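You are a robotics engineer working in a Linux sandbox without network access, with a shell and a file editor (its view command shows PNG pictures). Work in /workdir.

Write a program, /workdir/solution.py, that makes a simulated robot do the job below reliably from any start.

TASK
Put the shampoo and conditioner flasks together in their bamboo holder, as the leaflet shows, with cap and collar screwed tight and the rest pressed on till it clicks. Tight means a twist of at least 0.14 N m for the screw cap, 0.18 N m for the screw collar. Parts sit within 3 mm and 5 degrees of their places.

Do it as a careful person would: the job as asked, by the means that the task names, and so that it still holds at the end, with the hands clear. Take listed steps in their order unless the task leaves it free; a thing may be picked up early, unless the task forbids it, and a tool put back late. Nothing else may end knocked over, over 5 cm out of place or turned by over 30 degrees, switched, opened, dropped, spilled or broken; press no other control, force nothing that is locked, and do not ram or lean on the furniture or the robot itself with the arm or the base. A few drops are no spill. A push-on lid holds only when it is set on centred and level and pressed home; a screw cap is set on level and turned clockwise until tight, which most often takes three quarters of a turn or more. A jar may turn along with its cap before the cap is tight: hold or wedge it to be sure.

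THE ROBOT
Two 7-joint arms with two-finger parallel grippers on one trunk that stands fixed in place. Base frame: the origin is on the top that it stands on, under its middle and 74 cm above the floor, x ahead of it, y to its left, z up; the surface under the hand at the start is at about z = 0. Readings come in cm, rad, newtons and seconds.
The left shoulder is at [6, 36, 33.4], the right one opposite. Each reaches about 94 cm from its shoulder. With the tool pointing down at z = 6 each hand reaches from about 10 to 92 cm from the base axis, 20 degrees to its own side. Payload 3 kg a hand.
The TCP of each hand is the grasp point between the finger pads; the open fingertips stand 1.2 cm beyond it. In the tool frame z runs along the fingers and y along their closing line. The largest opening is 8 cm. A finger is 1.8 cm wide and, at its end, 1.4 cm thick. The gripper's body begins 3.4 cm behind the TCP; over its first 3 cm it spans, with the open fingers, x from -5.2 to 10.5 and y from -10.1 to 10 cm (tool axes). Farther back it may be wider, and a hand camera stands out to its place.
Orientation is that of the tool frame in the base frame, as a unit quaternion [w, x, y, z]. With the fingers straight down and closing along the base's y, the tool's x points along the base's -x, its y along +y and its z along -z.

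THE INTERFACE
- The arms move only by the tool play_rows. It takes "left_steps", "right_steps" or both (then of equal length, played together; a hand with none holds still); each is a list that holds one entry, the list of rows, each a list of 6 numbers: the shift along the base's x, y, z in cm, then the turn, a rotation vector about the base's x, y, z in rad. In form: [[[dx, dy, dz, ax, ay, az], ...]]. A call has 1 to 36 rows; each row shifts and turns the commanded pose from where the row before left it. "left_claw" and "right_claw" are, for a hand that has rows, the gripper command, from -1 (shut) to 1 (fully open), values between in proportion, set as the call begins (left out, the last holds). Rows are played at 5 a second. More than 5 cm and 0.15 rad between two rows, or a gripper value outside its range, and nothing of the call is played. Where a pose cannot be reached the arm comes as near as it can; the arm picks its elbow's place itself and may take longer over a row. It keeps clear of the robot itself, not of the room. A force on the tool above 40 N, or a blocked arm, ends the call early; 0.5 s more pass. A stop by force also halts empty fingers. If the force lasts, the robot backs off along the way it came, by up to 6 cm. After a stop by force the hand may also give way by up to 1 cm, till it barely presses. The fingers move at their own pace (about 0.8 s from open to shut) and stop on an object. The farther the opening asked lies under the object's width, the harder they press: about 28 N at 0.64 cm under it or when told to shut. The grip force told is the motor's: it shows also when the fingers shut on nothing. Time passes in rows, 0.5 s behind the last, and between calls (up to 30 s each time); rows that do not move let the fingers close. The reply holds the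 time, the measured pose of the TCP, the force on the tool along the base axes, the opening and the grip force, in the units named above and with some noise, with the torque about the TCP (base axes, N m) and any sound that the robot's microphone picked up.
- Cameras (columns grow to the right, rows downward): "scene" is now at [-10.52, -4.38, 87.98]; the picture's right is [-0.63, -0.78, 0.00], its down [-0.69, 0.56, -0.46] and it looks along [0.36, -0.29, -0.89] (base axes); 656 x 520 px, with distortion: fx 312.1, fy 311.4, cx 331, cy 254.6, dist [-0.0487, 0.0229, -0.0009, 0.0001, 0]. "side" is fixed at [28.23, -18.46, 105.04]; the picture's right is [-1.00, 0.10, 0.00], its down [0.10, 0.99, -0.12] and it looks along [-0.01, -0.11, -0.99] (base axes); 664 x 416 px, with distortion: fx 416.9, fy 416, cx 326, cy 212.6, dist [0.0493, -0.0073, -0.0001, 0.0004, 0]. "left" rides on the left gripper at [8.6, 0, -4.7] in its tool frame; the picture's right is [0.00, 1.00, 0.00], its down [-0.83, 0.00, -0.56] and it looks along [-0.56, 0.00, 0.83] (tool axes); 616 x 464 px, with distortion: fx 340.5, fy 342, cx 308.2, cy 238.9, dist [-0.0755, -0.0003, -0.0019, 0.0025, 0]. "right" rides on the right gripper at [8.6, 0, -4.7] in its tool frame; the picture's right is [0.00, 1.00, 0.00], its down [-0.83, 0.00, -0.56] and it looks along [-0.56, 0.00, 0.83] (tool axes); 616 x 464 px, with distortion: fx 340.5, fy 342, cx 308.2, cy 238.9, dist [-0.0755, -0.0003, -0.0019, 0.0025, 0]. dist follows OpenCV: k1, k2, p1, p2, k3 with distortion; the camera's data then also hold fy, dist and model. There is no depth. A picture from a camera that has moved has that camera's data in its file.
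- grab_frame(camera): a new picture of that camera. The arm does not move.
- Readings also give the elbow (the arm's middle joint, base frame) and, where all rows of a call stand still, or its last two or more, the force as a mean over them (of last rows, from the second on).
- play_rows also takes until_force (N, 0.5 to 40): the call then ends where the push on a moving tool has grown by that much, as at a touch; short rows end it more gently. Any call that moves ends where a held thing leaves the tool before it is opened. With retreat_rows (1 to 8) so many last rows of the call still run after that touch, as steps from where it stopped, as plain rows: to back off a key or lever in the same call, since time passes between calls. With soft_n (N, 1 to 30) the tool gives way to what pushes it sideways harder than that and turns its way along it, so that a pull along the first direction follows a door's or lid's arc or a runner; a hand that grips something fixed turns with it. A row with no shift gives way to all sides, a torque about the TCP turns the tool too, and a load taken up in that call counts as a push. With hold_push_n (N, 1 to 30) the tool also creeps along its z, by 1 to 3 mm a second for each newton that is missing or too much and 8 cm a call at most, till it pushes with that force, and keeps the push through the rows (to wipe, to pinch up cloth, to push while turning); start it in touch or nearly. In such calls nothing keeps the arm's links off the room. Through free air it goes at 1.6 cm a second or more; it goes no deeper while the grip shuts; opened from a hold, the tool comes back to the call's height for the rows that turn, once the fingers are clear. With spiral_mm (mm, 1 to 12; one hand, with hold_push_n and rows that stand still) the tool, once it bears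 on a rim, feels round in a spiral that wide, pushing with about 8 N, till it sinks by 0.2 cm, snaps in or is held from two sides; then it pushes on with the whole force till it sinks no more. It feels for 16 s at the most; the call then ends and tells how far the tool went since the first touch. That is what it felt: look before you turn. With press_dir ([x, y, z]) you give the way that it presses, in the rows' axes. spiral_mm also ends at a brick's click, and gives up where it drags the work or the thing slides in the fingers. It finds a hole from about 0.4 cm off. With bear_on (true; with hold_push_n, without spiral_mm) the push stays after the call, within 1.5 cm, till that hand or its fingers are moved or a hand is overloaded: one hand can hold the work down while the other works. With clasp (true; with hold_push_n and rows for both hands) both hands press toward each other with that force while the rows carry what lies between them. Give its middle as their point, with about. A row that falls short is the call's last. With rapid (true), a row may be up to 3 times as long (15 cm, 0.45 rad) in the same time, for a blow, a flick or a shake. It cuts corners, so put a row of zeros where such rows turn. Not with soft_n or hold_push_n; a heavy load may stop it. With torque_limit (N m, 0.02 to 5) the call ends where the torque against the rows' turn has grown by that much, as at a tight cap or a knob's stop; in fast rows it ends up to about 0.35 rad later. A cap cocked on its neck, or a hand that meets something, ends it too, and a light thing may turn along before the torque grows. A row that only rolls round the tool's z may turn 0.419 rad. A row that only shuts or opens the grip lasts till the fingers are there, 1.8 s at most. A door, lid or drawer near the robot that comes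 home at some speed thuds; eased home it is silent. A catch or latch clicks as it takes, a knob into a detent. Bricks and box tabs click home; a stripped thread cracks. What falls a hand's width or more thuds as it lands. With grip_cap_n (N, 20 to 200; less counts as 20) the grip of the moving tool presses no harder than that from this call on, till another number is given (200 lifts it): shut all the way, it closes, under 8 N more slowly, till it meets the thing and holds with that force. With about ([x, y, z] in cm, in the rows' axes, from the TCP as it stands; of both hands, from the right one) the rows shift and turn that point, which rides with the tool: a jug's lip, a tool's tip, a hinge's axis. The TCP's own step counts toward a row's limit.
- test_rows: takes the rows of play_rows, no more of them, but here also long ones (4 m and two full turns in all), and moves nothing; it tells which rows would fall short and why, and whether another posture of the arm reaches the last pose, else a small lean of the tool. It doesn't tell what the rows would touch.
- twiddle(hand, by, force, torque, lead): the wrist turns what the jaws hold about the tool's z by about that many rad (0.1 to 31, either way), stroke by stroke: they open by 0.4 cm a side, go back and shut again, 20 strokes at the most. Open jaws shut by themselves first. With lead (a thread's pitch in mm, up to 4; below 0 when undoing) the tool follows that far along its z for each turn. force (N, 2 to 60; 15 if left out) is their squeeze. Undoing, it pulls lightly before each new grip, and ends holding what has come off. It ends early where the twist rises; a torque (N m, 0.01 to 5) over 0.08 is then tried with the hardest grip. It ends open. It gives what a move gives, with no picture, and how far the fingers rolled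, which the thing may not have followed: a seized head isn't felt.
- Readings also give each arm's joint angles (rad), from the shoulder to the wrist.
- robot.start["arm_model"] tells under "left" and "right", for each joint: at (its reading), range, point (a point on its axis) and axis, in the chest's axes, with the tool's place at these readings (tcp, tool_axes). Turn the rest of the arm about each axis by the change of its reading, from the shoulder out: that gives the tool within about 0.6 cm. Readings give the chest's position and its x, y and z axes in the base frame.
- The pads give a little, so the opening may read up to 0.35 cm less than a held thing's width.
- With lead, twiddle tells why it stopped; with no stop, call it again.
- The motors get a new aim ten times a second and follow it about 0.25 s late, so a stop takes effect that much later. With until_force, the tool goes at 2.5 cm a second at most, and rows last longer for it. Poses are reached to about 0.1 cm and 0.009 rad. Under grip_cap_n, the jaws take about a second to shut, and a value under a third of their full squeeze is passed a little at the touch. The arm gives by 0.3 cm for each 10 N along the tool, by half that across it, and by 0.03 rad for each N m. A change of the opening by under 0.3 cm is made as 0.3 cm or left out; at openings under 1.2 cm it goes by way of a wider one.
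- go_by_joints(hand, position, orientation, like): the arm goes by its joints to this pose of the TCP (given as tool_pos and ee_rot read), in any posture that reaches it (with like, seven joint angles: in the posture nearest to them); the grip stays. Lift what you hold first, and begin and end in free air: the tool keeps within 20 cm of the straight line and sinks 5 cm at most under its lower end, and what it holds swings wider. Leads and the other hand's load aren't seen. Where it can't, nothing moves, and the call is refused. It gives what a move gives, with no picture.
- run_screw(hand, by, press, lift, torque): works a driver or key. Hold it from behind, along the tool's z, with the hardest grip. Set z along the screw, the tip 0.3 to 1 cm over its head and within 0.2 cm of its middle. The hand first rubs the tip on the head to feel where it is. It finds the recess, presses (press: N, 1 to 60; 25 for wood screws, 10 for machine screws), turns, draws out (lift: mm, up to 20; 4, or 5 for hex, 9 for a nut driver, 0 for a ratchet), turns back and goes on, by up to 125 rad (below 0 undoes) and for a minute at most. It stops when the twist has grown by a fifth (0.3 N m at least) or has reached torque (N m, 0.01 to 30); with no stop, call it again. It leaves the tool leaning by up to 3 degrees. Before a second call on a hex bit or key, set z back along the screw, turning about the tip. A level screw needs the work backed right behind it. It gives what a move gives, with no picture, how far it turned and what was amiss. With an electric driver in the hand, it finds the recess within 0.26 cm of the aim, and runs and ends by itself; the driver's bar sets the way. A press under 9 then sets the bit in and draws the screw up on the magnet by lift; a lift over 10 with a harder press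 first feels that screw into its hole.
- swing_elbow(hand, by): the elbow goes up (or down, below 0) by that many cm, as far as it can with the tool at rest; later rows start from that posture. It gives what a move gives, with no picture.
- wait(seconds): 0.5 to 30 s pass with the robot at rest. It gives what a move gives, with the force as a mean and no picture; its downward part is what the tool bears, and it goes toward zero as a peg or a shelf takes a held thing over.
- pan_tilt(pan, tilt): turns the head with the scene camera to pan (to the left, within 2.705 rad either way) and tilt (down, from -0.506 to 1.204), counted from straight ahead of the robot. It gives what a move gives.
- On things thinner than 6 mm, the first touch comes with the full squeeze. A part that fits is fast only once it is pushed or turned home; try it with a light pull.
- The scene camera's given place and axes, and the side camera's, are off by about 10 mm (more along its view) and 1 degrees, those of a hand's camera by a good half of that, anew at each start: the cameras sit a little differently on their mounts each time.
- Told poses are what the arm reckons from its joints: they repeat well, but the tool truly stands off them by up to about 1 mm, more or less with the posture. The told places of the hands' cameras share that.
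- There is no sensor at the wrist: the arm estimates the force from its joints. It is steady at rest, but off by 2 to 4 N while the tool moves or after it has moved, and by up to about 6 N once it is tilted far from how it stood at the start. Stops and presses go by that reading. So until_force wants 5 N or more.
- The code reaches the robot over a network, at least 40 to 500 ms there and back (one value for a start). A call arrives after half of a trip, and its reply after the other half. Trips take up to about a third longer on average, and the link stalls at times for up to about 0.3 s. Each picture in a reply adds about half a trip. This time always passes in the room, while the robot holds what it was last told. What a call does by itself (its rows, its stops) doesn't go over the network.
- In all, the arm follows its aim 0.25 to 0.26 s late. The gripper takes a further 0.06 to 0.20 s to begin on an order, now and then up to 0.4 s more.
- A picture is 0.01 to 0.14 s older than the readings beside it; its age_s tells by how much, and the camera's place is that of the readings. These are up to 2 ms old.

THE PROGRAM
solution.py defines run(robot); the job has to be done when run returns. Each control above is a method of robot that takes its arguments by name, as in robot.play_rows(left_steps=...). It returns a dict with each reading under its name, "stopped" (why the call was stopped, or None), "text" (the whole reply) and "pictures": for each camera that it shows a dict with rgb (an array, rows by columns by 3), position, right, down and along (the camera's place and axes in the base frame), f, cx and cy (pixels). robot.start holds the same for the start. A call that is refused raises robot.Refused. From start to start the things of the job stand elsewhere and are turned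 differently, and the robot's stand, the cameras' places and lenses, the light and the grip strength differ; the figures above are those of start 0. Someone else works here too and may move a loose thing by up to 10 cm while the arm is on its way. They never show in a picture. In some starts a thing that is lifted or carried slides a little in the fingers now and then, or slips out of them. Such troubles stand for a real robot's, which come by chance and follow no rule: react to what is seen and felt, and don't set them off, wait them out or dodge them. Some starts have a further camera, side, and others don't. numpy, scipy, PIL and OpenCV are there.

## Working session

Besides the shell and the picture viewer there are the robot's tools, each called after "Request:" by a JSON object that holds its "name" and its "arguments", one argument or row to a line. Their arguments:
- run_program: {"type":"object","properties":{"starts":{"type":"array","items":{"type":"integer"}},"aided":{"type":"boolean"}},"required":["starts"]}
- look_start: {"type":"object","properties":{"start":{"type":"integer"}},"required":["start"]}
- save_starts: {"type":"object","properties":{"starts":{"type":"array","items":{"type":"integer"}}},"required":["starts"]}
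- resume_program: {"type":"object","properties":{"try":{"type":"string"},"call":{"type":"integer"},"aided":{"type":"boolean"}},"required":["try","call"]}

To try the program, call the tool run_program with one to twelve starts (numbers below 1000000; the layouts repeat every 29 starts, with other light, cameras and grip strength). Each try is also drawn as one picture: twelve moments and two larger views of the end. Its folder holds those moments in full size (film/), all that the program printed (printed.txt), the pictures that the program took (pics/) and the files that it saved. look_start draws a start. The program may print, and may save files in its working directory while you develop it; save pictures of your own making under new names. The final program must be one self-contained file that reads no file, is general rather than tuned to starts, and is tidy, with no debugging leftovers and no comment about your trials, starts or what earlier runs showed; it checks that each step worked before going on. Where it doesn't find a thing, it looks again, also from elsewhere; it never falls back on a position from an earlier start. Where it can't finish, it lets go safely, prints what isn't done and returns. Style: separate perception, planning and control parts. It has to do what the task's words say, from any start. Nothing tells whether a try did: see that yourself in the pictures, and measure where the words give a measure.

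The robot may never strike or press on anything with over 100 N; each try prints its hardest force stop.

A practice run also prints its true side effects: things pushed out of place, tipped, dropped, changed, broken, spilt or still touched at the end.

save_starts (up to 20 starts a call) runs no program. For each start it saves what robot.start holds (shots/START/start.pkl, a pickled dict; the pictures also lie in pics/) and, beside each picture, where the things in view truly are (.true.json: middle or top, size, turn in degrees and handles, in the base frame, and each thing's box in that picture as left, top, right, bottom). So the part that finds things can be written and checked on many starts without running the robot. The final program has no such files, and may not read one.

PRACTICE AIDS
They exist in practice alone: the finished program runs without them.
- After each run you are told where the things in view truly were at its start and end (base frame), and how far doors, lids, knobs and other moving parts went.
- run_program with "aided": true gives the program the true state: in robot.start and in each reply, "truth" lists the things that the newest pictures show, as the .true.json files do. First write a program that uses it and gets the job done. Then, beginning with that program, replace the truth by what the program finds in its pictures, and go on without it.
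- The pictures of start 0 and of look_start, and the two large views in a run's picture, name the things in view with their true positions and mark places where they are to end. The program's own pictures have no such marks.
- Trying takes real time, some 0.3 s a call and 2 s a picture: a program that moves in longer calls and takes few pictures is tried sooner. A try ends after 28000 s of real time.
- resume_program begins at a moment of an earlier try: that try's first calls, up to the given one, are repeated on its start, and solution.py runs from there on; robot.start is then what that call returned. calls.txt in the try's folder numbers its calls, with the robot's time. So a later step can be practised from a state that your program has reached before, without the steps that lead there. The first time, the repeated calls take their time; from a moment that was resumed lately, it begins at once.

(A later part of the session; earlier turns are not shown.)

```bash
cd /workdir; cat dev/k_plan.py
```

```text
# --------------------------------------------------------------------------
# Planning: grasps, views, and which hand takes a part where
# --------------------------------------------------------------------------

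APPROACH = 9.0      # a part is looked at from this far before it is grasped
HOVER = 3.0         # gap under a held part while its place is looked at
LIFT = 5.0
UNKNOWN_HEIGHT = 16.0   # nothing but the leaflet stands taller on the table
OUT_OF_REACH = 100.0
END_GRIP = 9.0      # cost of gripping an oval by its ends, between which it tends to twist
HOLDER_SHIFTS = (4.0, 7.0)
READY = {"wall": np.array([1.0, -0.6, 0, 2.2, 0, 1.45, -0.8]), "room": np.array([-0.2, -0.4, 0, 2.1, 0, 1.4, -0.8])}
PARKED = {"wall": np.array([0.9, -0.75, 0, 1.6, 0, 2.2, -0.8]), "room": np.array([-2.0, -0.3, 0, 2.1, 0, 1.4, -0.8])}

Grasp = namedtuple("Grasp", "tool span opening cost")       # tool: its pose in the part's frame
Reach = namedtuple("Reach", "cost tool posture")            # posture: where the straight way to the tool pose begins
Landing = namedtuple("Landing", "cost tool pose")           # the tool as a part touches down, and the part as it settles
Transfer = namedtuple("Transfer", "cost name hand grasp pick spot dragged", defaults=(False,))  # spot: None for the seat

HOLDER_GRASPS = [      # by the web between the pockets, or by an end wall
    Grasp(pose([x, 0.45, 3.4], yawed(heading) @ turn([0, lean, 0]) @ tool_down(0)), span, span + 1.1, abs(x) / 5 + abs(lean))
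    for x, span in ((0, 4.6), (9.4, 2.4), (-9.4, 2.4)) for heading in (PI / 2, -PI / 2) for lean in (0, 0.25, -0.25)]


def cheapest(options):
    return min(filter(None, options), key=lambda option: option.cost, default=None)


def solids_of(name, T, doubt=0.0):
    if name == HOLDER:
        return [Solid(T @ pose([0, 0, HOLDER_SIZE[2] / 2]), HOLDER_SIZE / 2)]
    if name == LEAFLET:
        width, height = LEAFLET_SIZE
        return [Solid(T @ LEAFLET_SHEET @ pose([0, 7, height / 2]), np.add((width / 2, 7, height / 2), 1.4 * doubt + 0.1))]
    shape = SHAPES[name]
    z, a, b = shape.rings[:, :3].T
    shoulder = shape.height if shape.round else z[a > b].max()
    solids = [Solid(T @ pose([0, 0, shoulder / 2]), (a.max(), b.max(), shoulder / 2), 0.9 * b.max())]
    if shoulder < shape.height:
        solids.append(Solid(T @ pose([0, 0, shape.height / 2]), (a[-1], a[-1], shape.height / 2), a[-1]))
    return solids


def load_spheres(name, held):
    shape = SHAPES[name]
    half = np.array([shape.length / 2, shape.width / 2, 0])
    spheres = spheres_in(-half, half + [0, 0, shape.height], min(shape.width, shape.height) / 2)
    return np.c_[apply(held, spheres[:, :3]), spheres[:, 3] * 1.25]


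def lifted(tool):
    """Where the tool goes with a part that it has taken: up, and partly back the way it came."""
    return shifted(tool, LIFT * unit(UP - tool[:3, 2]))


def grasp_at(name, tool, span, cost):
    """The grasp at a tool pose, drawn back till the palm clears the part; a list of one, or none."""
    for back in (0, 0.4, 0.8):
        centres = placed_spheres(backed(tool, back), HAND_SPHERES)
        if min((solid.distance(centres) - HAND_SPHERES[:, 3]).min() for solid in solids_of(name, np.eye(4))) > 0.25:
            return [Grasp(backed(tool, back), span, min(WIDEST, span + 1.5), cost + back)]
    return []


def fitting_grasps(step):
    """Grasps with which a part can be put on its seat: from above, and slanted for an oval one."""
    shape, found = SHAPES[step.name], []
    if shape.round:
        return grasp_at(step.name, pose([0, 0, step.grip], tool_down(0)), shape.width, 0)
    for across, span in ((0, shape.width), (PI / 2, shape.length)):
        for pitch in np.radians([0, 20, -20, 35, -35, 48, -48, 65, -65, 88]):
            tool = pose([0, 0, step.grip], yawed(across) @ turn([0, pitch, 0]) @ tool_down(0))
            cost = (0.5 + 0.5 * abs(pitch) if pitch else 0) + (END_GRIP if across else 0)
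            found += grasp_at(step.name, tool, span, cost)
    return sorted(found, key=lambda grasp: grasp.cost)


def table_grasps(name, rest, fine):
    """Grasps for moving a part about on the table; fine adds awkward ones for a part that is hemmed in."""
    shape, found, resting = SHAPES[name], [], rest.pose
    if 0 < rest.tilt < PI:
        axis = middle_of(name, resting)[2]
        holds = [(PI / 2 + half, shape.length, share * shape.height, max(1.6, axis + 0.6), 0.5 + 4 * abs(share))
                 for half in (0, PI) for share in (0, 0.18, -0.18)]
        holds += [(half, shape.height, 0, axis + 1.3, 2.5) for half in (0, PI) if not shape.round]
    else:
        spans = [(0, shape.width, 0)] + ([] if shape.round else [(PI / 2, shape.length, END_GRIP / 3)])
        depths = [(1.8, 0.5)] + ([(0.7, 2.5), (0, 3.5)] if fine and shape.round else [])
        holds = [(heading, span, 0, max(1.7, shape.height - depth - (0 if shape.round else shape.height / 12)), cost + extra)
                 for heading, span, extra in spans for depth, cost in depths]
    leans = np.radians(np.arange(-72, 73, 6) if fine else [0, 15, -15, 27, -27, 42, -42, 48])
    skews = (0, 0.14, -0.14, 0.28, -0.28) if fine and not shape.round else (0,)
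    for heading, span, offset, height, cost in holds:
        for skew in skews:
            chord = span / math.cos(skew) + 1.8 * abs(math.tan(skew))
            for lean in leans if chord < WIDEST - 0.35 else []:
                aside = offset + min(0.6, 1.5 * abs(lean)) * np.sign(lean)
                tool = pose(rotation=yawed(heading + skew)) @ pose([aside, 0, height], turn([0, lean, 0]) @ tool_down(0))
                found += grasp_at(name, inverse(resting) @ tool, chord, cost + 0.7 * abs(lean) + 8 * abs(skew))
    return sorted(found, key=lambda grasp: grasp.cost)


def pinches(name, T):
    """Rough grasps from all sides, good enough to drag a part by."""
    points, spheres, found = apply(T, SHAPES[name].hull), tool_spheres(WIDEST), []
    top = points[:, 2].max()
    for heading, lean in itertools.product(np.arange(24) * PI / 12, np.radians(np.arange(-30, 61, 6))):
        R = yawed(heading) @ turn([0, lean, 0]) @ tool_down(0)
        span, height = np.ptp(points @ R[:, 1]), max(top - 1.8, 0.45 - (spheres[:, :3] @ R[2] - spheres[:, 3]).min())
        if span < WIDEST - 0.6 and height < top + 0.4:
            for aside in (0, 0.4, 0.8):
                place = middle_of(name, T) * [1, 1, 0] + yawed(heading) @ [np.sign(lean) * aside + lean / 2, 0, height]
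                found += grasp_at(name, inverse(T) @ pose(place, R), span, span + abs(lean) + 3 * aside)
    return sorted(found, key=lambda grasp: grasp.cost)


def landings(name, grasp):
    """The ways to set a held part down at the origin. It may touch down askew, so long as it then falls into a rest."""
    shape, spheres, best = SHAPES[name], tool_spheres(grasp.opening), {}
    leans = np.radians(np.arange(-48, 89))
    for lean, R in zip(leans, turn(np.outer(leans, [0, 1, 0])) @ tool_down(0) @ grasp.tool[:3, :3].T):
        part = shape.grounded(R)
        rest = shape.rest_for(part)
        side = unit(R[2, :2]) if shape.round else np.array([0, math.copysign(1, R[2, 1])])
        up = R @ np.r_[math.sin(rest.tilt) * side, math.cos(rest.tilt)]
        fall = math.acos(min(1, up[2]))
        share = fall / max(0.1, rest.most - rest.tilt if tilt_of(part) > rest.tilt else rest.tilt - rest.least)
        cost, kind = 12 * share ** 2 + 2 * fall + max(0, lean - 0.85) * 5, (rest.tilt, lean > 0.85)
        if share < (0.85 if shape.round else 0.4) and (kind not in best or cost < best[kind].cost):
            tool = part @ grasp.tool
            if Space.gap(placed_spheres(tool, spheres), spheres[:, 3], [], FINGER_SPHERES) > 0.4:
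                best[kind] = Landing(cost, tool, shape.grounded(turn(fall * unit(np.cross(up, UP))) @ R))
    return list(best.values())


def touch_down(name, grasp, tool, spot):
    """The tool's and the part's pose of a planned landing, made good for how the part is really held."""
    for landing in sorted(landings(name, grasp), key=lambda landing: landing.cost):
        if abs(tilt_of(landing.pose) - tilt_of(spot)) < 0.1 and abs(math.asin(landing.tool[2, 0]) - math.asin(tool[2, 0])) < 0.2:
            place = pose(middle_of(name, spot) * [1, 1, 0], yawed(math.atan2(-tool[0, 1], tool[1, 1])))
            return place @ landing.tool, place @ landing.pose
    return tool, spot


class Planner:
    """Chooses among hands, grasps and postures, with the idle arm parked."""

    def __init__(self, world):
        self.world, self.shunned = world, {hand: [] for hand in HANDS}
        self.wall_hand = max(HANDS, key=lambda hand: foot_of(hand) @ world.poses[LEAFLET][:3, 1])
        self.sides = {self.wall_hand: "wall", other_hand(self.wall_hand): "room"}

    def wall(self):
        """The wall runs behind the leaflet and past the nearer arm."""
        leaflet = self.world.poses[LEAFLET]
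        back = leaflet[:3, 1]
        behind, beside = leaflet[:3, 3] + 13 * back, foot_of(self.wall_hand) + 25 * back
        along = unit(behind - beside)
        normal = unit(back - (back @ along) * along)
        return Solid(pose(behind + 50 * normal, np.c_[along, normal, UP]), (300, 50, 300))

    def parked(self, hand, work=None):
        """An idle arm's posture; it turns its back on work that comes near its foot, and leans away."""
        x, y = (np.inf, 0) if work is None else (work - foot_of(hand))[:2]
        if self.sides[hand] == "wall" or math.hypot(x, y) > 27:
            return PARKED[self.sides[hand]]
        away = math.atan2(y if hand == "right" else -y, x) - PI
        return np.array([min((-2.7, -2.1, -1.5), key=lambda q: abs(q - away)), 0.5, 0, 1.5, 0, 1.2, -0.8])

    def ready(self, hand):
        return READY[self.sides[hand]]

    def solids(self, without=()):
        return [solid for name, T in self.world.poses.items() if name not in without
                for solid in solids_of(name, T, self.world.doubts[name])] + [self.wall()]

    def unknown_solids(self):
        """Where things may stand that have not been found yet."""
        names = [name for name in [*self.world.missing(), *self.world.unsure] if name != LEAFLET]
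        heights = [SHAPES[name].height if name in SHAPES else HOLDER_SIZE[2] for name in names]
        return [Solid(pose([50, 0, 0]), (50, 90, min(UNKNOWN_HEIGHT, max(heights) + 1)))] if heights else []

    def space(self, hand, without=(), work=None):
        return Space(hand, self.solids(without), self.parked(other_hand(hand), work))

    def reach(self, space, choices, tool, ways, near=None, bound=np.inf):
        """The easiest of some tool poses. ways(T) gives the poses that straight moves lead from or to."""
        best, choices = None, np.array([T for T in choices if abs(T[2, 1]) < 0.25 and T[2, 2] < 0.1])
        for T in choices[space.tool_gap(choices, tool) > 0.35] if len(choices) else []:
            ends = ways(T)
            swept = np.array([T] + [stepped(T, pose_gap(T, end) * share) for end in ends for share in (.2, .45, .7, 1)])
            gap = space.tool_gap(swept, tool).min()
            if gap < 0.35:
                continue
            for cost, joints in best_postures(space, T, 2, near):
                cost += 0.8 * max(0, 2 - gap)
                if cost >= bound:
                    break
                paths = [follow(space.hand, joints, end) for end in ends]
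                if any(path is None or space.arm_gap(path).min() < 0.3 for path in paths):
                    continue
                posture = paths[0][-1]
                cost += 4 * max(0, 1 - joint_room(np.vstack(paths)).min() / 0.15) + self.dislike(space.hand, posture)
                if cost < bound and follow(space.hand, posture, T) is not None:
                    best, bound = Reach(cost, T, posture), cost
        return best

    def dislike(self, hand, posture):
        """Extra cost of a posture for being like ones that have led to trouble."""
        return sum(6 * math.exp(-np.sum((posture - bad) ** 2) / 0.5) for bad in self.shunned[hand])

    def pick(self, hand, name, grasp, T, bound=np.inf):
        choices = [T @ like @ grasp.tool for like in likenesses(SHAPES[name])]
        return self.reach(self.space(hand, [name], T[:3, 3]), choices, tool_spheres(grasp.opening),
                          lambda tool: [backed(tool, APPROACH), lifted(tool)], bound=bound)

    def place(self, hand, step, grasp):
        seat, rise = self.world.seat(step), self.world.free_height(step) + HOVER
        choices = [seat @ like @ grasp.tool for like in likenesses(SHAPES[step.name])]

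        def ways(tool):
            strokes = [tool @ pose(rotation=yawed(a)) for a in (-1.3, 1.3)] if step.fixing == "screw" else []
            return [shifted(tool, rise * UP), backed(tool, APPROACH)] + strokes

        without = [step.name] + ([] if step.base == HOLDER else self.world.stack(step))
        return self.reach(self.space(hand, without, seat[:3, 3]), choices, tool_spheres(grasp.opening), ways)

    def press(self, hand, step, near=None):
        """The pose in which the shut fingertips touch the top of a seated part."""
        top = self.world.seat(step) @ pose([0, 0, SHAPES[step.name].height + FINGER_REACH])
        choices = [top @ pose(rotation=tool_down(a)) for a in np.arange(12) * PI / 6]
        return self.reach(self.space(hand, self.world.stack(step) + [step.name], top[:3, 3]), choices, tool_spheres(0),
                          lambda tool: [backed(tool, APPROACH)], near)

    def direct(self, step, T, active, places):
        """The best way to bring a part from pose T straight to its seat. places keeps what is worked out."""
        best = None
        for hand in sorted(HANDS, key=lambda hand: hand != active):
            for index, grasp in enumerate(fitting_grasps(step)):
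                cost = grasp.cost + (0 if hand == active else 1.2)
                bound = np.inf if best is None else best.cost
                if cost >= bound or places.get((hand, index), True) is None:
                    continue
                pick = self.pick(hand, step.name, grasp, T, bound - cost)
                if pick is None:
                    continue
                if (hand, index) not in places:
                    places[hand, index] = self.place(hand, step, grasp)
                if places[hand, index] is not None and cost + pick.cost + places[hand, index].cost < bound:
                    best = Transfer(cost + pick.cost + places[hand, index].cost, step.name, hand, grasp, pick, None)
        return best

    def on_table(self, points):
        """Whether points lie among places where things have been seen to stand."""
        anchors = [*map(foot_of, HANDS), *apply(self.world.poses[LEAFLET], [(-21, -9, 0), (21, -9, 0)])]
        hull = cv2.convexHull(np.array([anchor[:2] for anchor in anchors] + self.world.table_marks, np.float32))
        return np.array([cv2.pointPolygonTest(hull, (float(x), float(y)), False) > 0 for x, y in points[:, :2]])

    def free_spots(self, name):
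        """Bare places on the table that are easy for both hands, the best first."""
        points = np.array([(x, y, 4.0) for x in range(10, 70, 2) for y in range(-60, 61, 2)])
        points = points[self.on_table(points)]
        solids = self.solids([name]) + CAMERA_MAST + ARM_FEET
        room = np.min([solid.distance(points - lower * UP) for solid in solids for lower in (0, 3)], 0)
        room -= max(SHAPES[name].length, SHAPES[name].height) / 2
        cost = np.maximum(0, 8 - room)
        for hand in HANDS:
            away = np.linalg.norm((points - foot_of(hand))[:, :2], axis=1)
            cost += 0.4 * np.maximum(0, np.abs(away - 50) - 12)
        spots = []
        for i in np.argsort(cost):
            if room[i] > 2 and all(np.linalg.norm(points[i, :2] - spot[:2]) > 7 for spot in spots):
                spots.append(points[i] * [1, 1, 0])
        return spots[:4]

    def table_picks(self, step, active, enough=12, drawback=lambda grasp: 0):
        """Ways to pick a part up, the best first: (cost, hand, grasp, reach). drawback adds to a grasp's cost."""
        name, T, picks = step.name, self.world.poses[step.name], []
        for fine in (False, True):
            grasps = table_grasps(name, SHAPES[name].rest_for(T), fine) + ([] if fine else fitting_grasps(step))
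            for cost, grasp in sorted(((grasp.cost + drawback(grasp), grasp) for grasp in grasps), key=lambda entry: entry[0]):
                for hand in HANDS:
                    pick = self.pick(hand, name, grasp, T) if len(picks) < enough and cost < OUT_OF_REACH else None
                    if pick is not None:
                        picks.append((cost + pick.cost + (0 if hand == active else 1.2), hand, grasp, pick))
            if picks:
                break
            enough = min(enough, 4)
        return sorted(picks, key=lambda entry: entry[0])

    def ways_down(self, hand, name, grasp, landing, points):
        """The ways to land a held part at some points, the easiest first: (reach, pose of the part)."""
        space, spheres, found = self.space(hand, [name]), tool_spheres(grasp.opening), []
        distinct = 12 if abs(landing.pose[2, 2]) < 0.99 else 1 if SHAPES[name].round else 6
        for point in points:
            for first in range(distinct):
                choices = [pose(point, yawed(k * PI / 6)) @ landing.tool for k in range(first, 12, distinct)]
                reach = self.reach(space, choices, spheres, lambda tool: [shifted(tool, 4 * UP), backed(tool, APPROACH)])
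                if reach is not None:
                    found.append((reach, reach.tool @ inverse(landing.tool) @ landing.pose))
        return sorted(found, key=lambda way: way[0].cost)

    def put_down(self, hand, name, grasp, spot=None):
        """The reach for setting a held part down, and its pose then: as like the given one as can be."""
        def unlikeness(way):
            return 0 if spot is None else np.linalg.norm(pose_gap(spot, nearest_likeness(SHAPES[name], way[1], spot))[3:])

        tilt = 0 if spot is None else tilt_of(spot)
        options = sorted(landings(name, grasp), key=lambda landing: landing.cost + 10 * abs(tilt_of(landing.pose) - tilt))
        for points in ([] if spot is None else [middle_of(name, spot) * [1, 1, 0]], self.free_spots(name)):
            for landing in options:
                ways = self.ways_down(hand, name, grasp, landing, points)
                if ways:
                    return min(ways, key=lambda way: way[0].cost + 20 * unlikeness(way))
        raise Failure(f"there is no place to put the {name} down")

    def relay(self, step, active, places=None):
        """The best way to move a part to a bare spot; given places, to a pose nearer to being fitted."""
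        name, shape, now = step.name, SHAPES[step.name], tilt_of(self.world.poses[step.name])
        points, onward, best = self.free_spots(name), {}, None

        def fits(landing):
            return tilt_of(landing.pose) < (0.1 if shape.round else 2)

        def worth(landing):
            tilt = tilt_of(landing.pose)
            if places is None or fits(landing):
                return landing.cost if tilt < now + 0.2 else np.inf
            return landing.cost + 10 + 5 * tilt if tilt < now - 0.2 else np.inf

        def drawback(grasp):
            return min(map(worth, landings(name, grasp)), default=np.inf)

        for tried, (cost, hand, grasp, pick) in enumerate(self.table_picks(step, active, 16, drawback)):
            if best is not None and tried > 4:
                break
            for landing in landings(name, grasp):
                ways = self.ways_down(hand, name, grasp, landing, points) if worth(landing) < np.inf else []
                for rank, (down, spot) in enumerate(ways):
                    total = cost - drawback(grasp) + worth(landing) + down.cost
                    if best is not None and (rank > 2 or total + 1 > best.cost):
                        break
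                    if places is not None and fits(landing):
                        key = (hand, *spot[:3, 2:].round(1).ravel(), shape.round or round(heading_of(spot) % PI, 1))
                        if key not in onward:
                            onward[key] = self.direct(step, spot, hand, places)
                        total += onward[key].cost if onward[key] else 30 if now > 2 else np.inf
                    if total < (np.inf if best is None else best.cost):
                        best = Transfer(total, name, hand, grasp, pick, spot)
        return best

    def make_way(self, step, active):
        """A move that brings a hemmed-in part into the open, or else a loose neighbour that is in the way."""
        relay, trial, tried = self.relay(step, active), self.after(()), []
        if relay is not None:
            return relay
        middle = middle_of(step.name, self.world.poses[step.name])
        loose = [other for other in self.world.loose() if other != step]
        for other in sorted(loose, key=lambda other: np.linalg.norm(self.world.poses[other.name][:3, 3] - middle))[:4]:
            del trial.world.poses[other.name]
            tried.append(other)
            if trial.table_picks(step, active, 1):
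                return next(filter(None, (self.relay(blocker, active) for blocker in tried[::-1])), None)
        return None

    def transfer(self, step, active):
        """How to get a part on its way: straight to its seat if that is easy, else by way of the table."""
        places = {}
        options = [self.direct(step, self.world.poses[step.name], active, places)]
        if options[0] is None or options[0].cost > 6:
            relay = self.relay(step, active, places)
            options.append(relay and relay._replace(cost=relay.cost + 1))
        best = cheapest(options)
        if best is None and any(self.place(hand, step, grasp) for hand in HANDS for grasp in fitting_grasps(step)):
            return self.make_way(step, active) or self.drag_clear(step)
        return best

    def drag_clear(self, step):
        """The last resort for a part that lies against something: to pinch it with no room to spare, and drag it off."""
        name, T, close = step.name, self.world.poses[step.name], self.after(())
        close.world.doubts[LEAFLET] = 0
        solids, grasps = close.solids([name]) + CAMERA_MAST + ARM_FEET, pinches(name, T)
        shifts = np.array([distance * yawed(k * PI / 8)[:, 0] for distance in (5, 8, 11) for k in range(16)])
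        ways = middle_of(name, T) + shifts[:, None] * np.linspace(0, 1, 12)[:, None]
        room = np.min([solid.distance(ways) for solid in solids], 0)
        clear = (room.min(1) > min(room[0, 0], MODELS[name].radius) - 0.1) & self.on_table(ways[:, -1])
        for slack in (0, 0.3, 0.55):
            for shift in shifts[clear][np.argsort(-room[clear, -1])][:4]:
                move = close.drag(name, grasps, shift, slack)
                if move is not None:
                    return move
        return None

    def drag(self, name, grasps, shift, slack=0.0):
        """The easiest way to slide a thing over the table; the tool may come nearer to others by slack."""
        T, best = self.world.poses[name], None
        spaces = [self.space(hand, [name], T[:3, 3]) for hand in HANDS]
        for grasp, space in itertools.product(grasps, spaces):
            bound = np.inf if best is None else best.cost - grasp.cost
            pick = bound > 0 and self.reach(
                space, [T @ grasp.tool], tool_spheres(grasp.opening) - [0, 0, 0, slack],
                lambda tool: [backed(tool, APPROACH), shifted(tool, shift), backed(shifted(tool, shift), APPROACH)], bound=bound)
            if pick:
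                best = Transfer(pick.cost + grasp.cost, name, space.hand, grasp, pick, shifted(T, shift), True)
        return best

    def after(self, steps):
        """A planner for the state in which these steps are done."""
        planner = copy.deepcopy(self)
        for step in steps:
            planner.world.fix(step)
        return planner

    def early_move(self, active):
        """A move that is needed before the flasks go in, lest a seat or a part be out of reach later; or None."""
        if self.seats_cost() >= OUT_OF_REACH:
            return self.holder_shift(active)
        for index, step in enumerate(STEPS):
            if step.name in self.world.poses and not self.after(STEPS[:index]).table_picks(step, active, 1):
                move = self.make_way(step, active) or self.holder_shift(active, step)
                if move is not None:
                    return move
        return None

    def seats_cost(self):
        """How awkward the round parts' seats are to reach."""
        planner, total = self.after(()), 0
        for step in STEPS:
            if SHAPES[step.name].round:
                reaches = [planner.place(hand, step, fitting_grasps(step)[0]) for hand in HANDS]
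                total += min((reach.cost for reach in reaches if reach), default=OUT_OF_REACH)
            planner.world.fix(step)
        return total

    def holder_shift(self, active, hemmed=None):
        """The least shift of the empty holder that leaves the seats and a hemmed-in part in reach, or what clears its way."""
        holder, options = self.world.poses[HOLDER], []
        outline = apply(holder, spheres_in(HOLDER_SIZE * [-0.5, -0.5, 0], HOLDER_SIZE * [0.5, 0.5, 1], 1.0)[:, :3])

        def bars(solids, shift):
            gaps = np.array([[solid.distance(outline + share * shift).min() for share in (0, 0.5, 1)] for solid in solids])
            return (gaps[:, 1:] < np.minimum(gaps[:, :1], 1.8)).any()

        for distance in HOLDER_SHIFTS:
            for heading in np.arange(12) * PI / 6:
                shift, trial = distance * yawed(heading)[:, 0], self.after(())
                trial.world.put(HOLDER, shifted(holder, shift))
                if bars(solids_of(LEAFLET, self.world.poses[LEAFLET], 1.0) + CAMERA_MAST + ARM_FEET, shift) or (
                        hemmed and not trial.table_picks(hemmed, None, 1)):
                    continue
                blockers = [step for step in self.world.loose() if bars(solids_of(step.name, self.world.poses[step.name]), shift)]
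                options.append((trial.seats_cost() + 10 * len(blockers), shift, blockers))
            for cost, shift, blockers in sorted(options, key=lambda option: option[0]):
                move = cost < OUT_OF_REACH and (self.relay(blockers[0], active) if blockers else self.drag(HOLDER, HOLDER_GRASPS, shift))
                if move:
                    return move
        return None

    def view(self, hand, target, distance, tool, used, near):
        """A posture whose camera looks at a point, from another side than the used tool poses did."""
        things = self.solids(self.world.lost) + CAMERA_MAST + ARM_FEET
        space, best = Space(hand, self.solids() + self.unknown_solids(), self.parked(other_hand(hand))), None
        for pitch in (0.0, 0.3, 0.55, -0.25):
            for heading in np.arange(12) * PI / 6:
                R = yawed(heading) @ turn([0, pitch, 0]) @ tool_down(0)
                T = pose(target - R @ (CAMERA_PLACE + distance * CAMERA_SIGHT), R)
                sight = np.linspace(apply(T, CAMERA_PLACE), target, 12)[:-2]
                if space.tool_gap(T[None], tool)[0] < 2.5:
                    continue
                hidden = min(solid.distance(sight).min() for solid in things) < 0.5
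                sameness = sum(max(0, T[:3, 1] @ other[:3, 1] + 0.6) ** 2 for other in used[-4:])
                for cost, joints in best_postures(space, T, 1, near):
                    cost += 1.5 * sameness + 0.5 * abs(pitch) + 6 * hidden + self.dislike(hand, joints)
                    if best is None or cost < best.cost:
                        best = Reach(cost, T, joints)
        return best

    def telling_spot(self, name):
        """The point to look at for a second sight of a thing: its middle, or the leaflet's nearer lower corner."""
        T = self.world.poses[name]
        if name != LEAFLET:
            return middle_of(name, T)
        corners = apply(T @ LEAFLET_SHEET, [(side * LEAFLET_SIZE[0] / 2, 0, 2) for side in (-1, 1)])
        return min(corners, key=lambda corner: np.linalg.norm(corner - foot_of(self.wall_hand)))

    def search_spot(self, name, seen):
        """The next point to look at for a missing thing, and from how far. seen lists (point, view) of earlier looks."""
        known = self.world.poses.get(name, self.world.poses.get(HOLDER))
        middle = np.array([30.0, 0, 0]) if known is None else known[:3, 3] * [1, 1, 0]
        points = np.array([(x, y, 1.0) for x in range(-2, 76, 3) for y in range(-69, 70, 3)])
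        points = points[np.min([solid.distance(points) for solid in self.solids(self.world.lost) + ARM_FEET], 0) > 0.5]
        chance = np.exp(-np.linalg.norm(points - middle, axis=1) / (12 if name in self.world.lost else 25))
        for point, view in seen:
            chance *= np.where(np.linalg.norm(points - point, axis=1) < 8, 0.5, 1)
            if view is not None:
                chance *= 1 - 0.95 * view.coverage(points)
        gain = (np.linalg.norm(points[:, None] - points, axis=-1) < 14) @ chance
        return points[gain.argmax()], 36 if len(seen) < 8 else 28
```

```bash
cd /workdir; sed -n '/^#20 /,/^#39 /p' runs/017_start22/printed.txt | head -40; sed -n 15,40p runs/017_start22/calls.txt | cut -c1-260; cat dev/k_arm.py
```

```text
#20 t=58.7 look_at 
  #22 go_by_joints REFUSED it found no way there; nothing moved
  #24 go_by_joints REFUSED it found no way there; nothing moved
  #27 go_by_joints REFUSED it found no way there; nothing moved
  #29 go_by_joints REFUSED it found no way there; nothing moved
  #31 go_by_joints REFUSED it found no way there; nothing moved
  #33 go_by_joints REFUSED it found no way there; nothing moved
shampoo flask: the right arm has no way (it found no way there; nothing moved)
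#33 t=70.4 look_at 
  #34 go_by_joints REFUSED it found no way there; nothing moved
  #35 go_by_joints REFUSED it found no way there; nothing moved
  #37 go_by_joints REFUSED it found no way there; nothing moved
  #39 go_by_joints REFUSED it found no way there; nothing moved
shampoo flask: the right arm has no way (it found no way there; nothing moved)
#39 t=72.6 look_at 
15 48.9 s go_by_joints
16 49.0 s grab_frame
17 53.6 s go_by_joints
18 53.7 s grab_frame
19 58.7 s go_by_joints
20 58.8 s grab_frame
21 61.3 s go_by_joints
22 63.3 s go_by_joints
23 65.5 s go_by_joints
24 66.8 s go_by_joints
25 68.1 s go_by_joints
26 69.2 s go_by_joints
27 70.4 s go_by_joints
28 71.7 s go_by_joints
29 72.6 s go_by_joints
30 74.0 s go_by_joints
31 80.3 s go_by_joints


# --------------------------------------------------------------------------
# Planning: arm kinematics. The left arm is the mirror image of the right one.
# --------------------------------------------------------------------------

LINKS = [(0, 33.4, 0), (0, 0, -PI / 2), (0, 31.6, PI / 2), (8.25, 0, PI / 2),
         (-8.25, 38.4, -PI / 2), (0, 0, PI / 2), (8.8, 0, PI / 2)]   # a, d, alpha
JOINT_SIGN = np.array([1, 1, 1, -1, 1, -1, 1.0])
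JOINT_ZERO = np.array([0, 0, 0, 0, 0, PI, PI / 4])
JOINT_LOW = np.array([-2.862, -1.728, -2.862, 0.105, -2.862, -0.576, -3.648])
JOINT_HIGH = np.array([2.862, 1.728, 2.862, 2.95, 2.862, 3.124, 2.077])
ARM_BASE = pose([6, -36, 0])
WRIST_TO_TCP = pose([0, 0, 20.71], yawed(3 * PI / 4))
MIRROR = np.diag([1.0, -1, 1, 1])


def link_step(index, angle):
    a, d, alpha = LINKS[index]
    ca, sa, c, s = math.cos(alpha), math.sin(alpha), np.cos(angle), np.sin(angle)
    T = np.zeros(np.shape(angle) + (4, 4))
    T[..., 0, 0], T[..., 0, 1], T[..., 0, 3] = c, -s, a
    T[..., 1, 0], T[..., 1, 1], T[..., 1, 2], T[..., 1, 3] = s * ca, c * ca, -sa, -sa * d
    T[..., 2, 0], T[..., 2, 1], T[..., 2, 2], T[..., 2, 3] = s * sa, c * sa, ca, ca * d
    T[..., 3, 3] = 1
    return T


def link_frames(hand, joints):
    """Frames (n, 9, 4, 4) of the base, the seven links and the tool for n postures."""
    angles = np.atleast_2d(joints) * JOINT_SIGN + JOINT_ZERO
    frames = [np.broadcast_to(ARM_BASE, (len(angles), 4, 4))]
    for i in range(7):
        frames.append(frames[-1] @ link_step(i, angles[:, i]))
    frames.append(frames[-1] @ WRIST_TO_TCP)
    frames = np.stack(frames, 1)
    if hand == "left":
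        frames = MIRROR @ frames
        frames[:, 8] = frames[:, 8] @ MIRROR
    return frames


def tool_at(hand, joints):
    return link_frames(hand, joints)[0, 8]


def foot_of(hand):
    return (MIRROR @ ARM_BASE if hand == "left" else ARM_BASE)[:3, 3]


def joint_room(joints):
    return np.minimum(joints - JOINT_LOW, JOINT_HIGH - joints).min(-1)


def postures(hand, T, step=0.06):
    """Postures (n, 7) that put the tool at T, sampled along the arm's spare freedom."""
    if hand == "left":
        T = MIRROR @ T @ MIRROR
    q7 = np.tile(np.arange(-2.84, 2.85, step), 2)
    branch = np.repeat([1.0, -1.0], len(q7) // 2)
    F6 = inverse(ARM_BASE) @ T @ inverse(WRIST_TO_TCP) @ np.linalg.inv(link_step(6, q7))
    R6 = F6[:, :3, :3]
    v = np.einsum("nji,nj->ni", R6, [0, 0, LINKS[0][1]] - F6[:, :3, 3])
    upper, fore, offset = LINKS[2][1], LINKS[4][1], LINKS[3][0]
    l1, l2 = math.hypot(upper, offset), math.hypot(fore, offset)
    with np.errstate(invalid="ignore", divide="ignore"):
        inner = np.arccos((l1 ** 2 + l2 ** 2 - (v ** 2).sum(1)) / (2 * l1 * l2))
        q4 = inner - PI - math.atan2(offset, upper) - math.atan2(offset, fore)
        sx = offset - offset * np.cos(q4) - upper * np.sin(q4)
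        sz = -fore + offset * np.sin(q4) - upper * np.cos(q4)
        q6 = np.arctan2(v[:, 0], v[:, 1]) + branch * np.arccos(sz / np.hypot(v[:, 0], v[:, 1]))
        q6 = (q6 + 1) % (2 * PI) - 1
        q5 = np.arctan2(v[:, 2] / sx, (v[:, 0] * np.cos(q6) - v[:, 1] * np.sin(q6)) / sx)
    ok = np.isfinite(q5)
    q4, q5, q6, q7 = q4[ok], q5[ok], q6[ok], q7[ok]
    R3 = R6[ok] @ (link_step(3, q4) @ link_step(4, q5) @ link_step(5, q6))[:, :3, :3].transpose(0, 2, 1)
    found = []
    for s in (1, -1):
        found.append(np.c_[np.arctan2(s * R3[:, 1, 2], s * R3[:, 0, 2]), s * np.arccos(np.clip(R3[:, 2, 2], -1, 1)),
                           np.arctan2(s * R3[:, 2, 1], -s * R3[:, 2, 0]), q4, q5, q6, q7])
    joints = (np.vstack(found) - JOINT_ZERO) * JOINT_SIGN
    return joints[joint_room(joints) > 0]


def follow(hand, joints, target, spacing=2.0):
    """Postures along the tool's straight way to target, or None where the joints give out."""
    start = tool_at(hand, joints)
    gap = pose_gap(start, target)
    count = max(1, math.ceil(max(np.linalg.norm(gap[:3]) / spacing, np.linalg.norm(gap[3:]) / 0.12)))
    sign = JOINT_SIGN * (-1 if hand == "left" else 1)
    weight = np.r_[np.full(3, 0.03), np.ones(3)]
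    way, q = [], np.array(joints, float)
    for k in range(1, count + 1):
        goal = stepped(start, gap * k / count)
        for _ in range(8):
            frames = link_frames(hand, q)[0]
            error = pose_gap(frames[8], goal) * weight
            if np.abs(error).max() < 2e-3:
                break
            axes = frames[1:8, :3, 2] * sign[:, None]
            J = np.c_[np.cross(axes, frames[8, :3, 3] - frames[1:8, :3, 3]), axes].T * weight[:, None]
            room = np.minimum(q - JOINT_LOW, JOINT_HIGH - q)
            ease = np.clip(room / 0.25, 0.05, 1) ** 2
            q = q + ease * (J.T @ np.linalg.solve((J * ease) @ J.T + 1e-4 * np.eye(6), error))
        else:
            return None
        if joint_room(q) < 0.02:
            return None
        way.append(q)
    return np.array(way)
```

View /workdir/runs/017_start22/film.png

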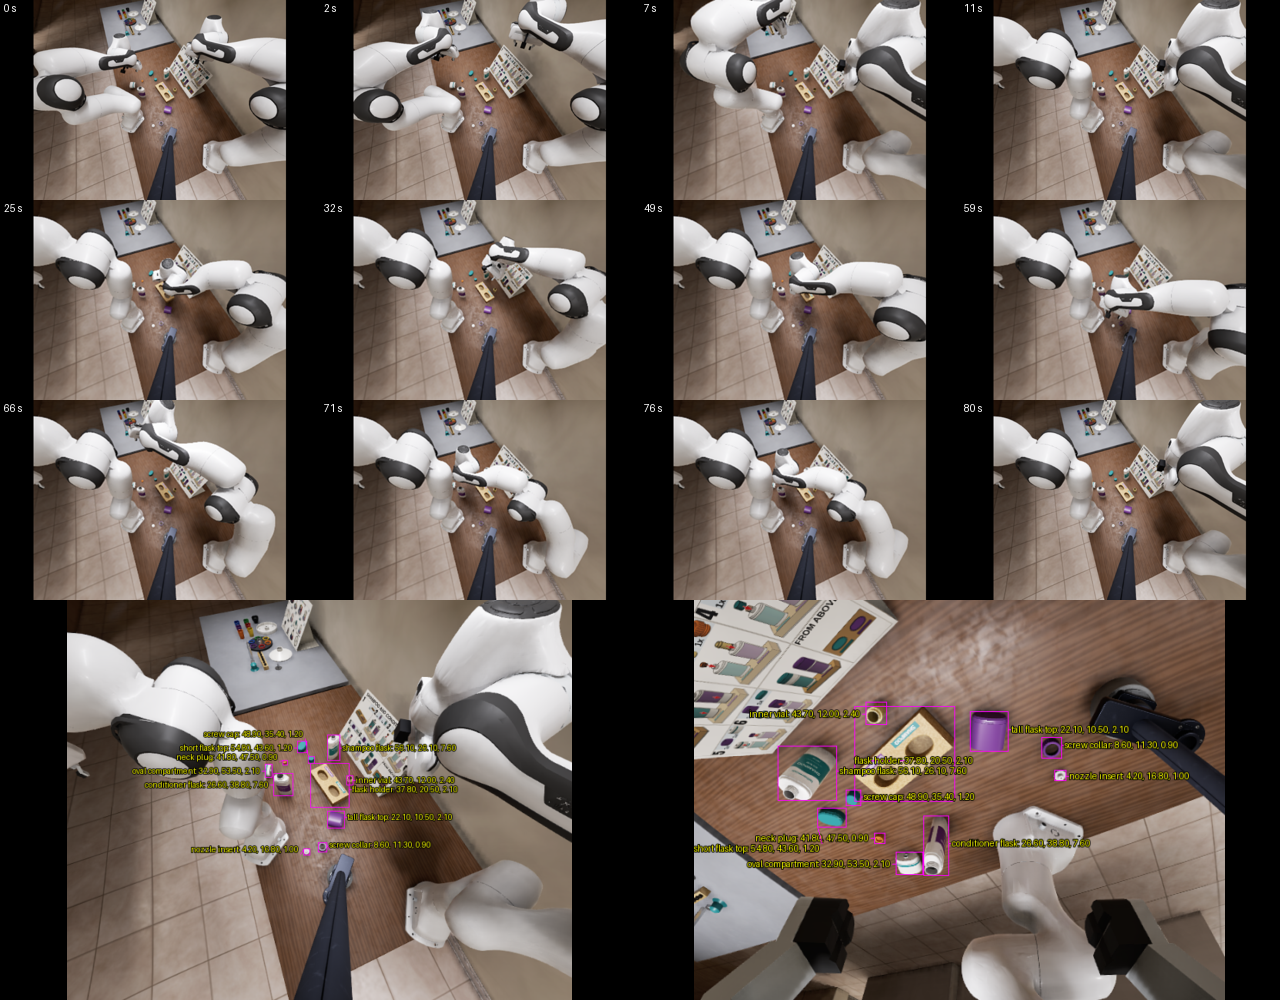

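```bash
cd /workdir; cat dev/k_coll.py
```

```text
# --------------------------------------------------------------------------
# Planning: free space. The robot is a set of spheres, things are rounded boxes.
# --------------------------------------------------------------------------

ARM_SPHERES = np.array([   # link, x, y, z, radius
    (1, 0, 0, -18, 5.9), (1, 0, 0, -14, 5.9), (1, 0, -1, -9.5, 6), (1, 0, -3, -4, 6.3),
    (1, 0, -7.5, 0, 6), (2, 0, 0, 2, 6), (2, 0, 0, 7.5, 6), (2, 0, -6, 3, 6), (2, 0, -12, 0, 6), (2, 0, -17, 0, 6),
    (3, 0, 0, -10, 6), (3, 0, 0, -6, 5), (3, 8, 6, 0, 5.5), (3, 8, 2, 0, 5.5),
    (4, 0, 0, 2, 5.5), (4, 0, 0, 6, 5.5), (4, -8, 6, 0, 5.5), (4, -8, 9.5, 0, 6),
    (5, 0, 0, -22, 6), (5, 0, 5, -18, 5), (5, 0, 8, -14, 3.3), (5, 0, 9, -9, 3.5), (5, 0, 9.5, -5, 3.7),
    (5, 0, 7.5, 0, 5.8), (5, 0, 4.5, 0, 5.5), (6, 0, 0, 0, 5), (6, 8.5, -1, 0, 5), (6, 8, 3.5, 0, 5.2),
    (7, 0, 0, 7, 4.8), (7, 3, 3, 8, 3), (7, 5, 5, 8.5, 2.6)], float)
SPHERE_LINK = ARM_SPHERES[:, 0].astype(int)
TRUNK = SPHERE_LINK <= 2
FOREARM = SPHERE_LINK >= 5
FINGER_REACH = 1.2      # fingertips beyond the TCP
PALM_DEPTH = 3.4        # gripper body behind the TCP
WIDEST = 8.0
FINGER_SPHERES = 16
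CAMERA_PLACE = np.array([8.6, 0, -4.7])
CAMERA_SIGHT = unit([-0.562, 0, 0.827])
CAMERA_AXES = np.c_[[0, 1, 0], np.cross(CAMERA_SIGHT, [0, 1, 0]), CAMERA_SIGHT]


def spheres_in(low, high, radius):
    """Spheres (n, 4) that fill a box."""
    axes = []
    for a, b in zip(low, high):
        count = math.ceil((b - a - 2 * radius) / (1.3 * radius) - 1e-6) + 1
        axes.append(np.linspace(a + radius, b - radius, count) if count > 1 else [(a + b) / 2])
    centres = np.stack(np.meshgrid(*axes, indexing="ij"), -1).reshape(-1, 3)
    return np.c_[centres, np.full(len(centres), radius)]


HAND_SPHERES = np.vstack([
    spheres_in((-2.1, -10.3, -6.0), (2.1, 10.3, -PALM_DEPTH), 1.3),
    spheres_in((-3.1, -10.4, -11.0), (3.1, 10.4, -4.8), 3.1),
    spheres_in((-5.4, -2.1, -7.9), (-3.0, 2.1, -3.6), 1.2),
    [(9.2, 0, -5.6, 1.9), (6.6, 0, -7.2, 1.3), (4.4, 0, -8.6, 1.3)]])


def tool_spheres(opening, load=None):
    """Spheres of the gripper, and of what it carries, in the tool frame."""
    half = opening / 2
    fingers = [(x, side * (half + y), z, r) for side in (-1, 1) for x in (-0.3, 0.3)
               for y, z, r in ((0.7, 0.5, 0.7), (0.8, -0.5, 0.8), (1.4, -1.6, 0.8), (1.8, -2.8, 0.9))]
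    return np.vstack([fingers, HAND_SPHERES] + ([] if load is None else [load]))


def placed_spheres(frames, spheres):
    return spheres[:, :3] @ frames[..., :3, :3].swapaxes(-1, -2) + frames[..., None, :3, 3]


def arm_spheres(frames):
    local = np.c_[ARM_SPHERES[:, 1:4], np.ones(len(ARM_SPHERES))]
    return np.einsum("nsij,sj->nsi", frames[:, SPHERE_LINK, :3, :], local)


class Solid:
    """A box whose edges along its z are rounded."""

    def __init__(self, T, half, corner=0.0):
        self.T, self.corner = T, corner
        self.half = np.array(half, float) - [corner, corner, 0]

    def distance(self, points):
        d = np.abs((points - self.T[:3, 3]) @ self.T[:3, :3]) - self.half
        x, y, z = d[..., 0], d[..., 1], d[..., 2]
        flat = np.hypot(np.maximum(x, 0), np.maximum(y, 0)) + np.minimum(np.maximum(x, y), 0) - self.corner
        return np.hypot(np.maximum(flat, 0), np.maximum(z, 0)) + np.minimum(np.maximum(flat, z), 0)


CAMERA_MAST = [Solid(pose([0, 0, 4]), (5, 5, 4.5), 5), Solid(pose([-1.7, 0, 9.85]), (8.7, 2.8, 1), 0.6),
               Solid(pose([-7, 0, 46], turn([0, -0.16, 0])), (3, 2.7, 37), 1),
               Solid(pose([-10, 0, 86]), (11, 11, 9), 11)]
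ARM_FEET = [Solid(pose([x, y, half[2]]), half, corner) for y in (-36, 36) for x, half, corner in (
    (6, (9.85, 9.85, 8), 9.85), (-0.8, (8.7, 9.6, 0.9), 2), (-0.8, (8, 9, 5.5), 3))]


class Space:
    """What one hand has to keep clear of: the table, things, the mast and the other arm."""

    def __init__(self, hand, solids, other_joints=None):
        self.hand, self.solids, self.other = hand, solids + CAMERA_MAST + ARM_FEET, None
        if other_joints is not None:
            frames = link_frames(other_hand(hand), other_joints)
            tool = np.array([(0, y, -6, 6.0) for y in (-6, 0, 6)] + [(7, 0, -5, 4.5), (0, 0, 0, 6)])
            self.other = np.vstack([np.c_[arm_spheres(frames)[0], ARM_SPHERES[:, 4]],
                                    np.c_[placed_spheres(frames[0, 8], tool), tool[:, 3]]])

    @staticmethod
    def gap(centres, radii, solids, fingers=0):
        """Clearance of sets of spheres; the first few, the fingers, may come close to the table."""
        heights = centres[..., 2] - radii
        heights[..., :fingers] += np.where(heights[..., :fingers] > 0.2, 2.0, 0.0)
        gap = heights.min(-1)
        low, high = centres.reshape(-1, 3).min(0), centres.reshape(-1, 3).max(0)
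        for solid in solids:
            if solid.distance((low + high) / 2) < np.linalg.norm(high - low) / 2 + radii.max() + 5:
                gap = np.minimum(gap, (solid.distance(centres) - radii).min(-1))
        return gap

    def tool_gap(self, poses, tool):
        """Clearance of the tool alone at each pose."""
        return self.gap(placed_spheres(poses, tool), tool[:, 3], self.solids, FINGER_SPHERES)

    def arm_gap(self, joints):
        """Clearance of the arm's links in each posture, less a margin for their coarse model."""
        frames = link_frames(self.hand, joints)
        centres, radii = arm_spheres(frames), ARM_SPHERES[:, 4]
        gap = self.gap(centres[:, ~TRUNK], radii[~TRUNK], self.solids) - 0.7
        tool = np.array([(0, y, -7, 3.5) for y in (-7, -3.5, 0, 3.5, 7)] + [(9.2, 0, -5.6, 1.9), (0, 0, -1, 3)])
        outer = np.concatenate([centres[:, FOREARM], placed_spheres(frames[:, 8], tool)], 1)
        outer_radii = np.r_[radii[FOREARM], tool[:, 3]]
        apart = np.linalg.norm(outer[:, :, None] - centres[:, None, TRUNK], axis=-1)
        gap = np.minimum(gap, (apart - outer_radii[:, None] - radii[TRUNK]).min((1, 2)) - 1.0)
        if self.other is not None:
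            moving = np.concatenate([centres[:, ~TRUNK], outer[:, -len(tool):]], 1)
            apart = np.linalg.norm(moving[:, :, None] - self.other[:, :3], axis=-1)
            moving_radii = np.r_[radii[~TRUNK], tool[:, 3]]
            gap = np.minimum(gap, (apart - moving_radii[:, None] - self.other[:, 3]).min((1, 2)) - 1.3)
        return gap

    def full_gap(self, joints, tool):
        return np.minimum(self.arm_gap(joints), self.tool_gap(link_frames(self.hand, joints)[:, 8], tool))


def other_hand(hand):
    return "right" if hand == "left" else "left"


EASY_POSTURE = np.array([0.2, 0.0, 0.0, 2.1, 0.0, 1.1, -0.785])
POSTURE_WEIGHT = np.array([0.1, 0.15, 0.45, 0.05, 0.25, 0.05, 0.03])


def posture_cost(joints):
    """How awkward postures are: far from the easy one, or near a joint's end."""
    room = np.minimum(joints - JOINT_LOW, JOINT_HIGH - joints)
    return ((joints - EASY_POSTURE) ** 2) @ POSTURE_WEIGHT + (np.maximum(0, 1 - room / 0.45) ** 2).sum(-1) * 3


def best_postures(space, T, count=1, near=None):
    """The easiest clear postures for a tool pose, with their costs."""
    joints = postures(space.hand, T)
    joints = joints[joint_room(joints) > 0.09]
    cost = posture_cost(joints)
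    if near is not None:
        cost = cost + 0.15 * ((joints - near) ** 2).sum(-1)
    order = np.argsort(cost)
    for batch in (order[:48:2], order[48::4]):
        if len(batch):
            gap = space.arm_gap(joints[batch])
            total = cost[batch] + np.maximum(0, 3 - gap) * 0.3
            ranked = [(total[i], joints[batch[i]]) for i in np.argsort(total) if gap[i] > 0.3]
            if ranked:
                return ranked[:count]
    return []


def plan_route(space, start, goal, tool):
    """Postures that lead from start to goal by straight moves of the joints, well clear of things; or None."""
    wide, fair, narrow = (Router(space, start, goal, tool, margin) for margin in (2.5, 1.5, 0.7))
    return wide.hop() or fair.hop() or wide.search(120) or fair.search(120) or narrow.hop() or narrow.search(400)


class Router:
    """Finds ways between two postures that keep a margin; less is let pass near the ends."""

    def __init__(self, space, start, goal, tool, margin):
        self.space, self.ends, self.tool, self.margin = space, np.array([start, goal]), tool, margin
        self.end_gap = np.minimum(space.full_gap(self.ends, tool) - 0.25, margin)
        self.end_place = link_frames(space.hand, self.ends)[:, 8, :3, 3]

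    def blocked(self, way):
        places = link_frames(self.space.hand, way)[:, 8, :3, 3]
        away = np.linalg.norm(places[:, None] - self.end_place, axis=-1)
        needed = np.minimum((self.end_gap + self.margin * away / 20).min(1), self.margin)
        return self.space.full_gap(way, self.tool) < needed

    def advance(self, a, b):
        """The posture up to which the straight way from a to b is clear: b itself, one short of it, or None."""
        way = np.linspace(a, b, max(3, int(np.abs(a - b).max() / 0.035)))
        for first in range(0, len(way), 16):
            blocked = self.blocked(way[first:first + 16])
            if blocked.any():
                last = first + blocked.argmax() - 3
                return way[last] if last > 2 else None
        return b

    def hop(self):
        """The straight way, or one over things: up from the start and down to the goal."""
        start, goal = self.ends
        if self.advance(start, goal) is goal:
            return [goal]
        tools = [tool_at(self.space.hand, end) for end in self.ends]
        for height in np.arange(min(self.end_place[:, 2]) + 4, max(self.end_place[:, 2]) + 22, 4):
            rises = [follow(self.space.hand, end, shifted(T, max(0, height - T[2, 3]) * UP), 4)
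                     for end, T in zip(self.ends, tools)]
            if all(rise is not None for rise in rises):
                way = [start, rises[0][-1], rises[1][-1], goal]
                if all(self.advance(a, b) is b for a, b in zip(way, way[1:])):
                    return self.shortened(way)
        return None

    def search(self, effort):
        """Grows a tree of postures from either end till they meet."""
        start, goal = self.ends
        random, trees = np.random.default_rng(effort), [[(start, None)], [(goal, None)]]
        for attempt in range(effort):
            share = random.uniform(0, 0.6)
            aim = (1 - share) * self.ends[attempt % 2] + share * self.ends[1 - attempt % 2]
            aim = aim + random.normal(0, 0.1 + attempt / 300, 7)
            aim[[1, 3]] -= random.uniform(0, 0.5, 2)
            aim, tips = np.clip(aim, JOINT_LOW + 0.15, JOINT_HIGH - 0.15), {}
            for side in (attempt % 2, 1 - attempt % 2):
                parent = min(trees[side], key=lambda node: np.linalg.norm(node[0] - aim))
                reached = self.advance(parent[0], aim)
                if reached is None:
                    break
                tips[side] = (reached, parent)
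                trees[side].append(tips[side])
                if len(tips) == 2 and reached is aim:
                    return self.shortened(self.branch(tips[0])[::-1] + self.branch(tips[1])[1:])
                aim = reached
        return None

    def branch(self, node):
        return [] if node is None else [node[0]] + self.branch(node[1])

    def shortened(self, way):
        kept = [0]
        while kept[-1] < len(way) - 1:
            kept.append(next(k for k in range(len(way) - 1, kept[-1], -1)
                             if k == kept[-1] + 1 or self.advance(way[kept[-1]], way[k]) is way[k]))
        return [way[k] for k in kept[1:]]
```

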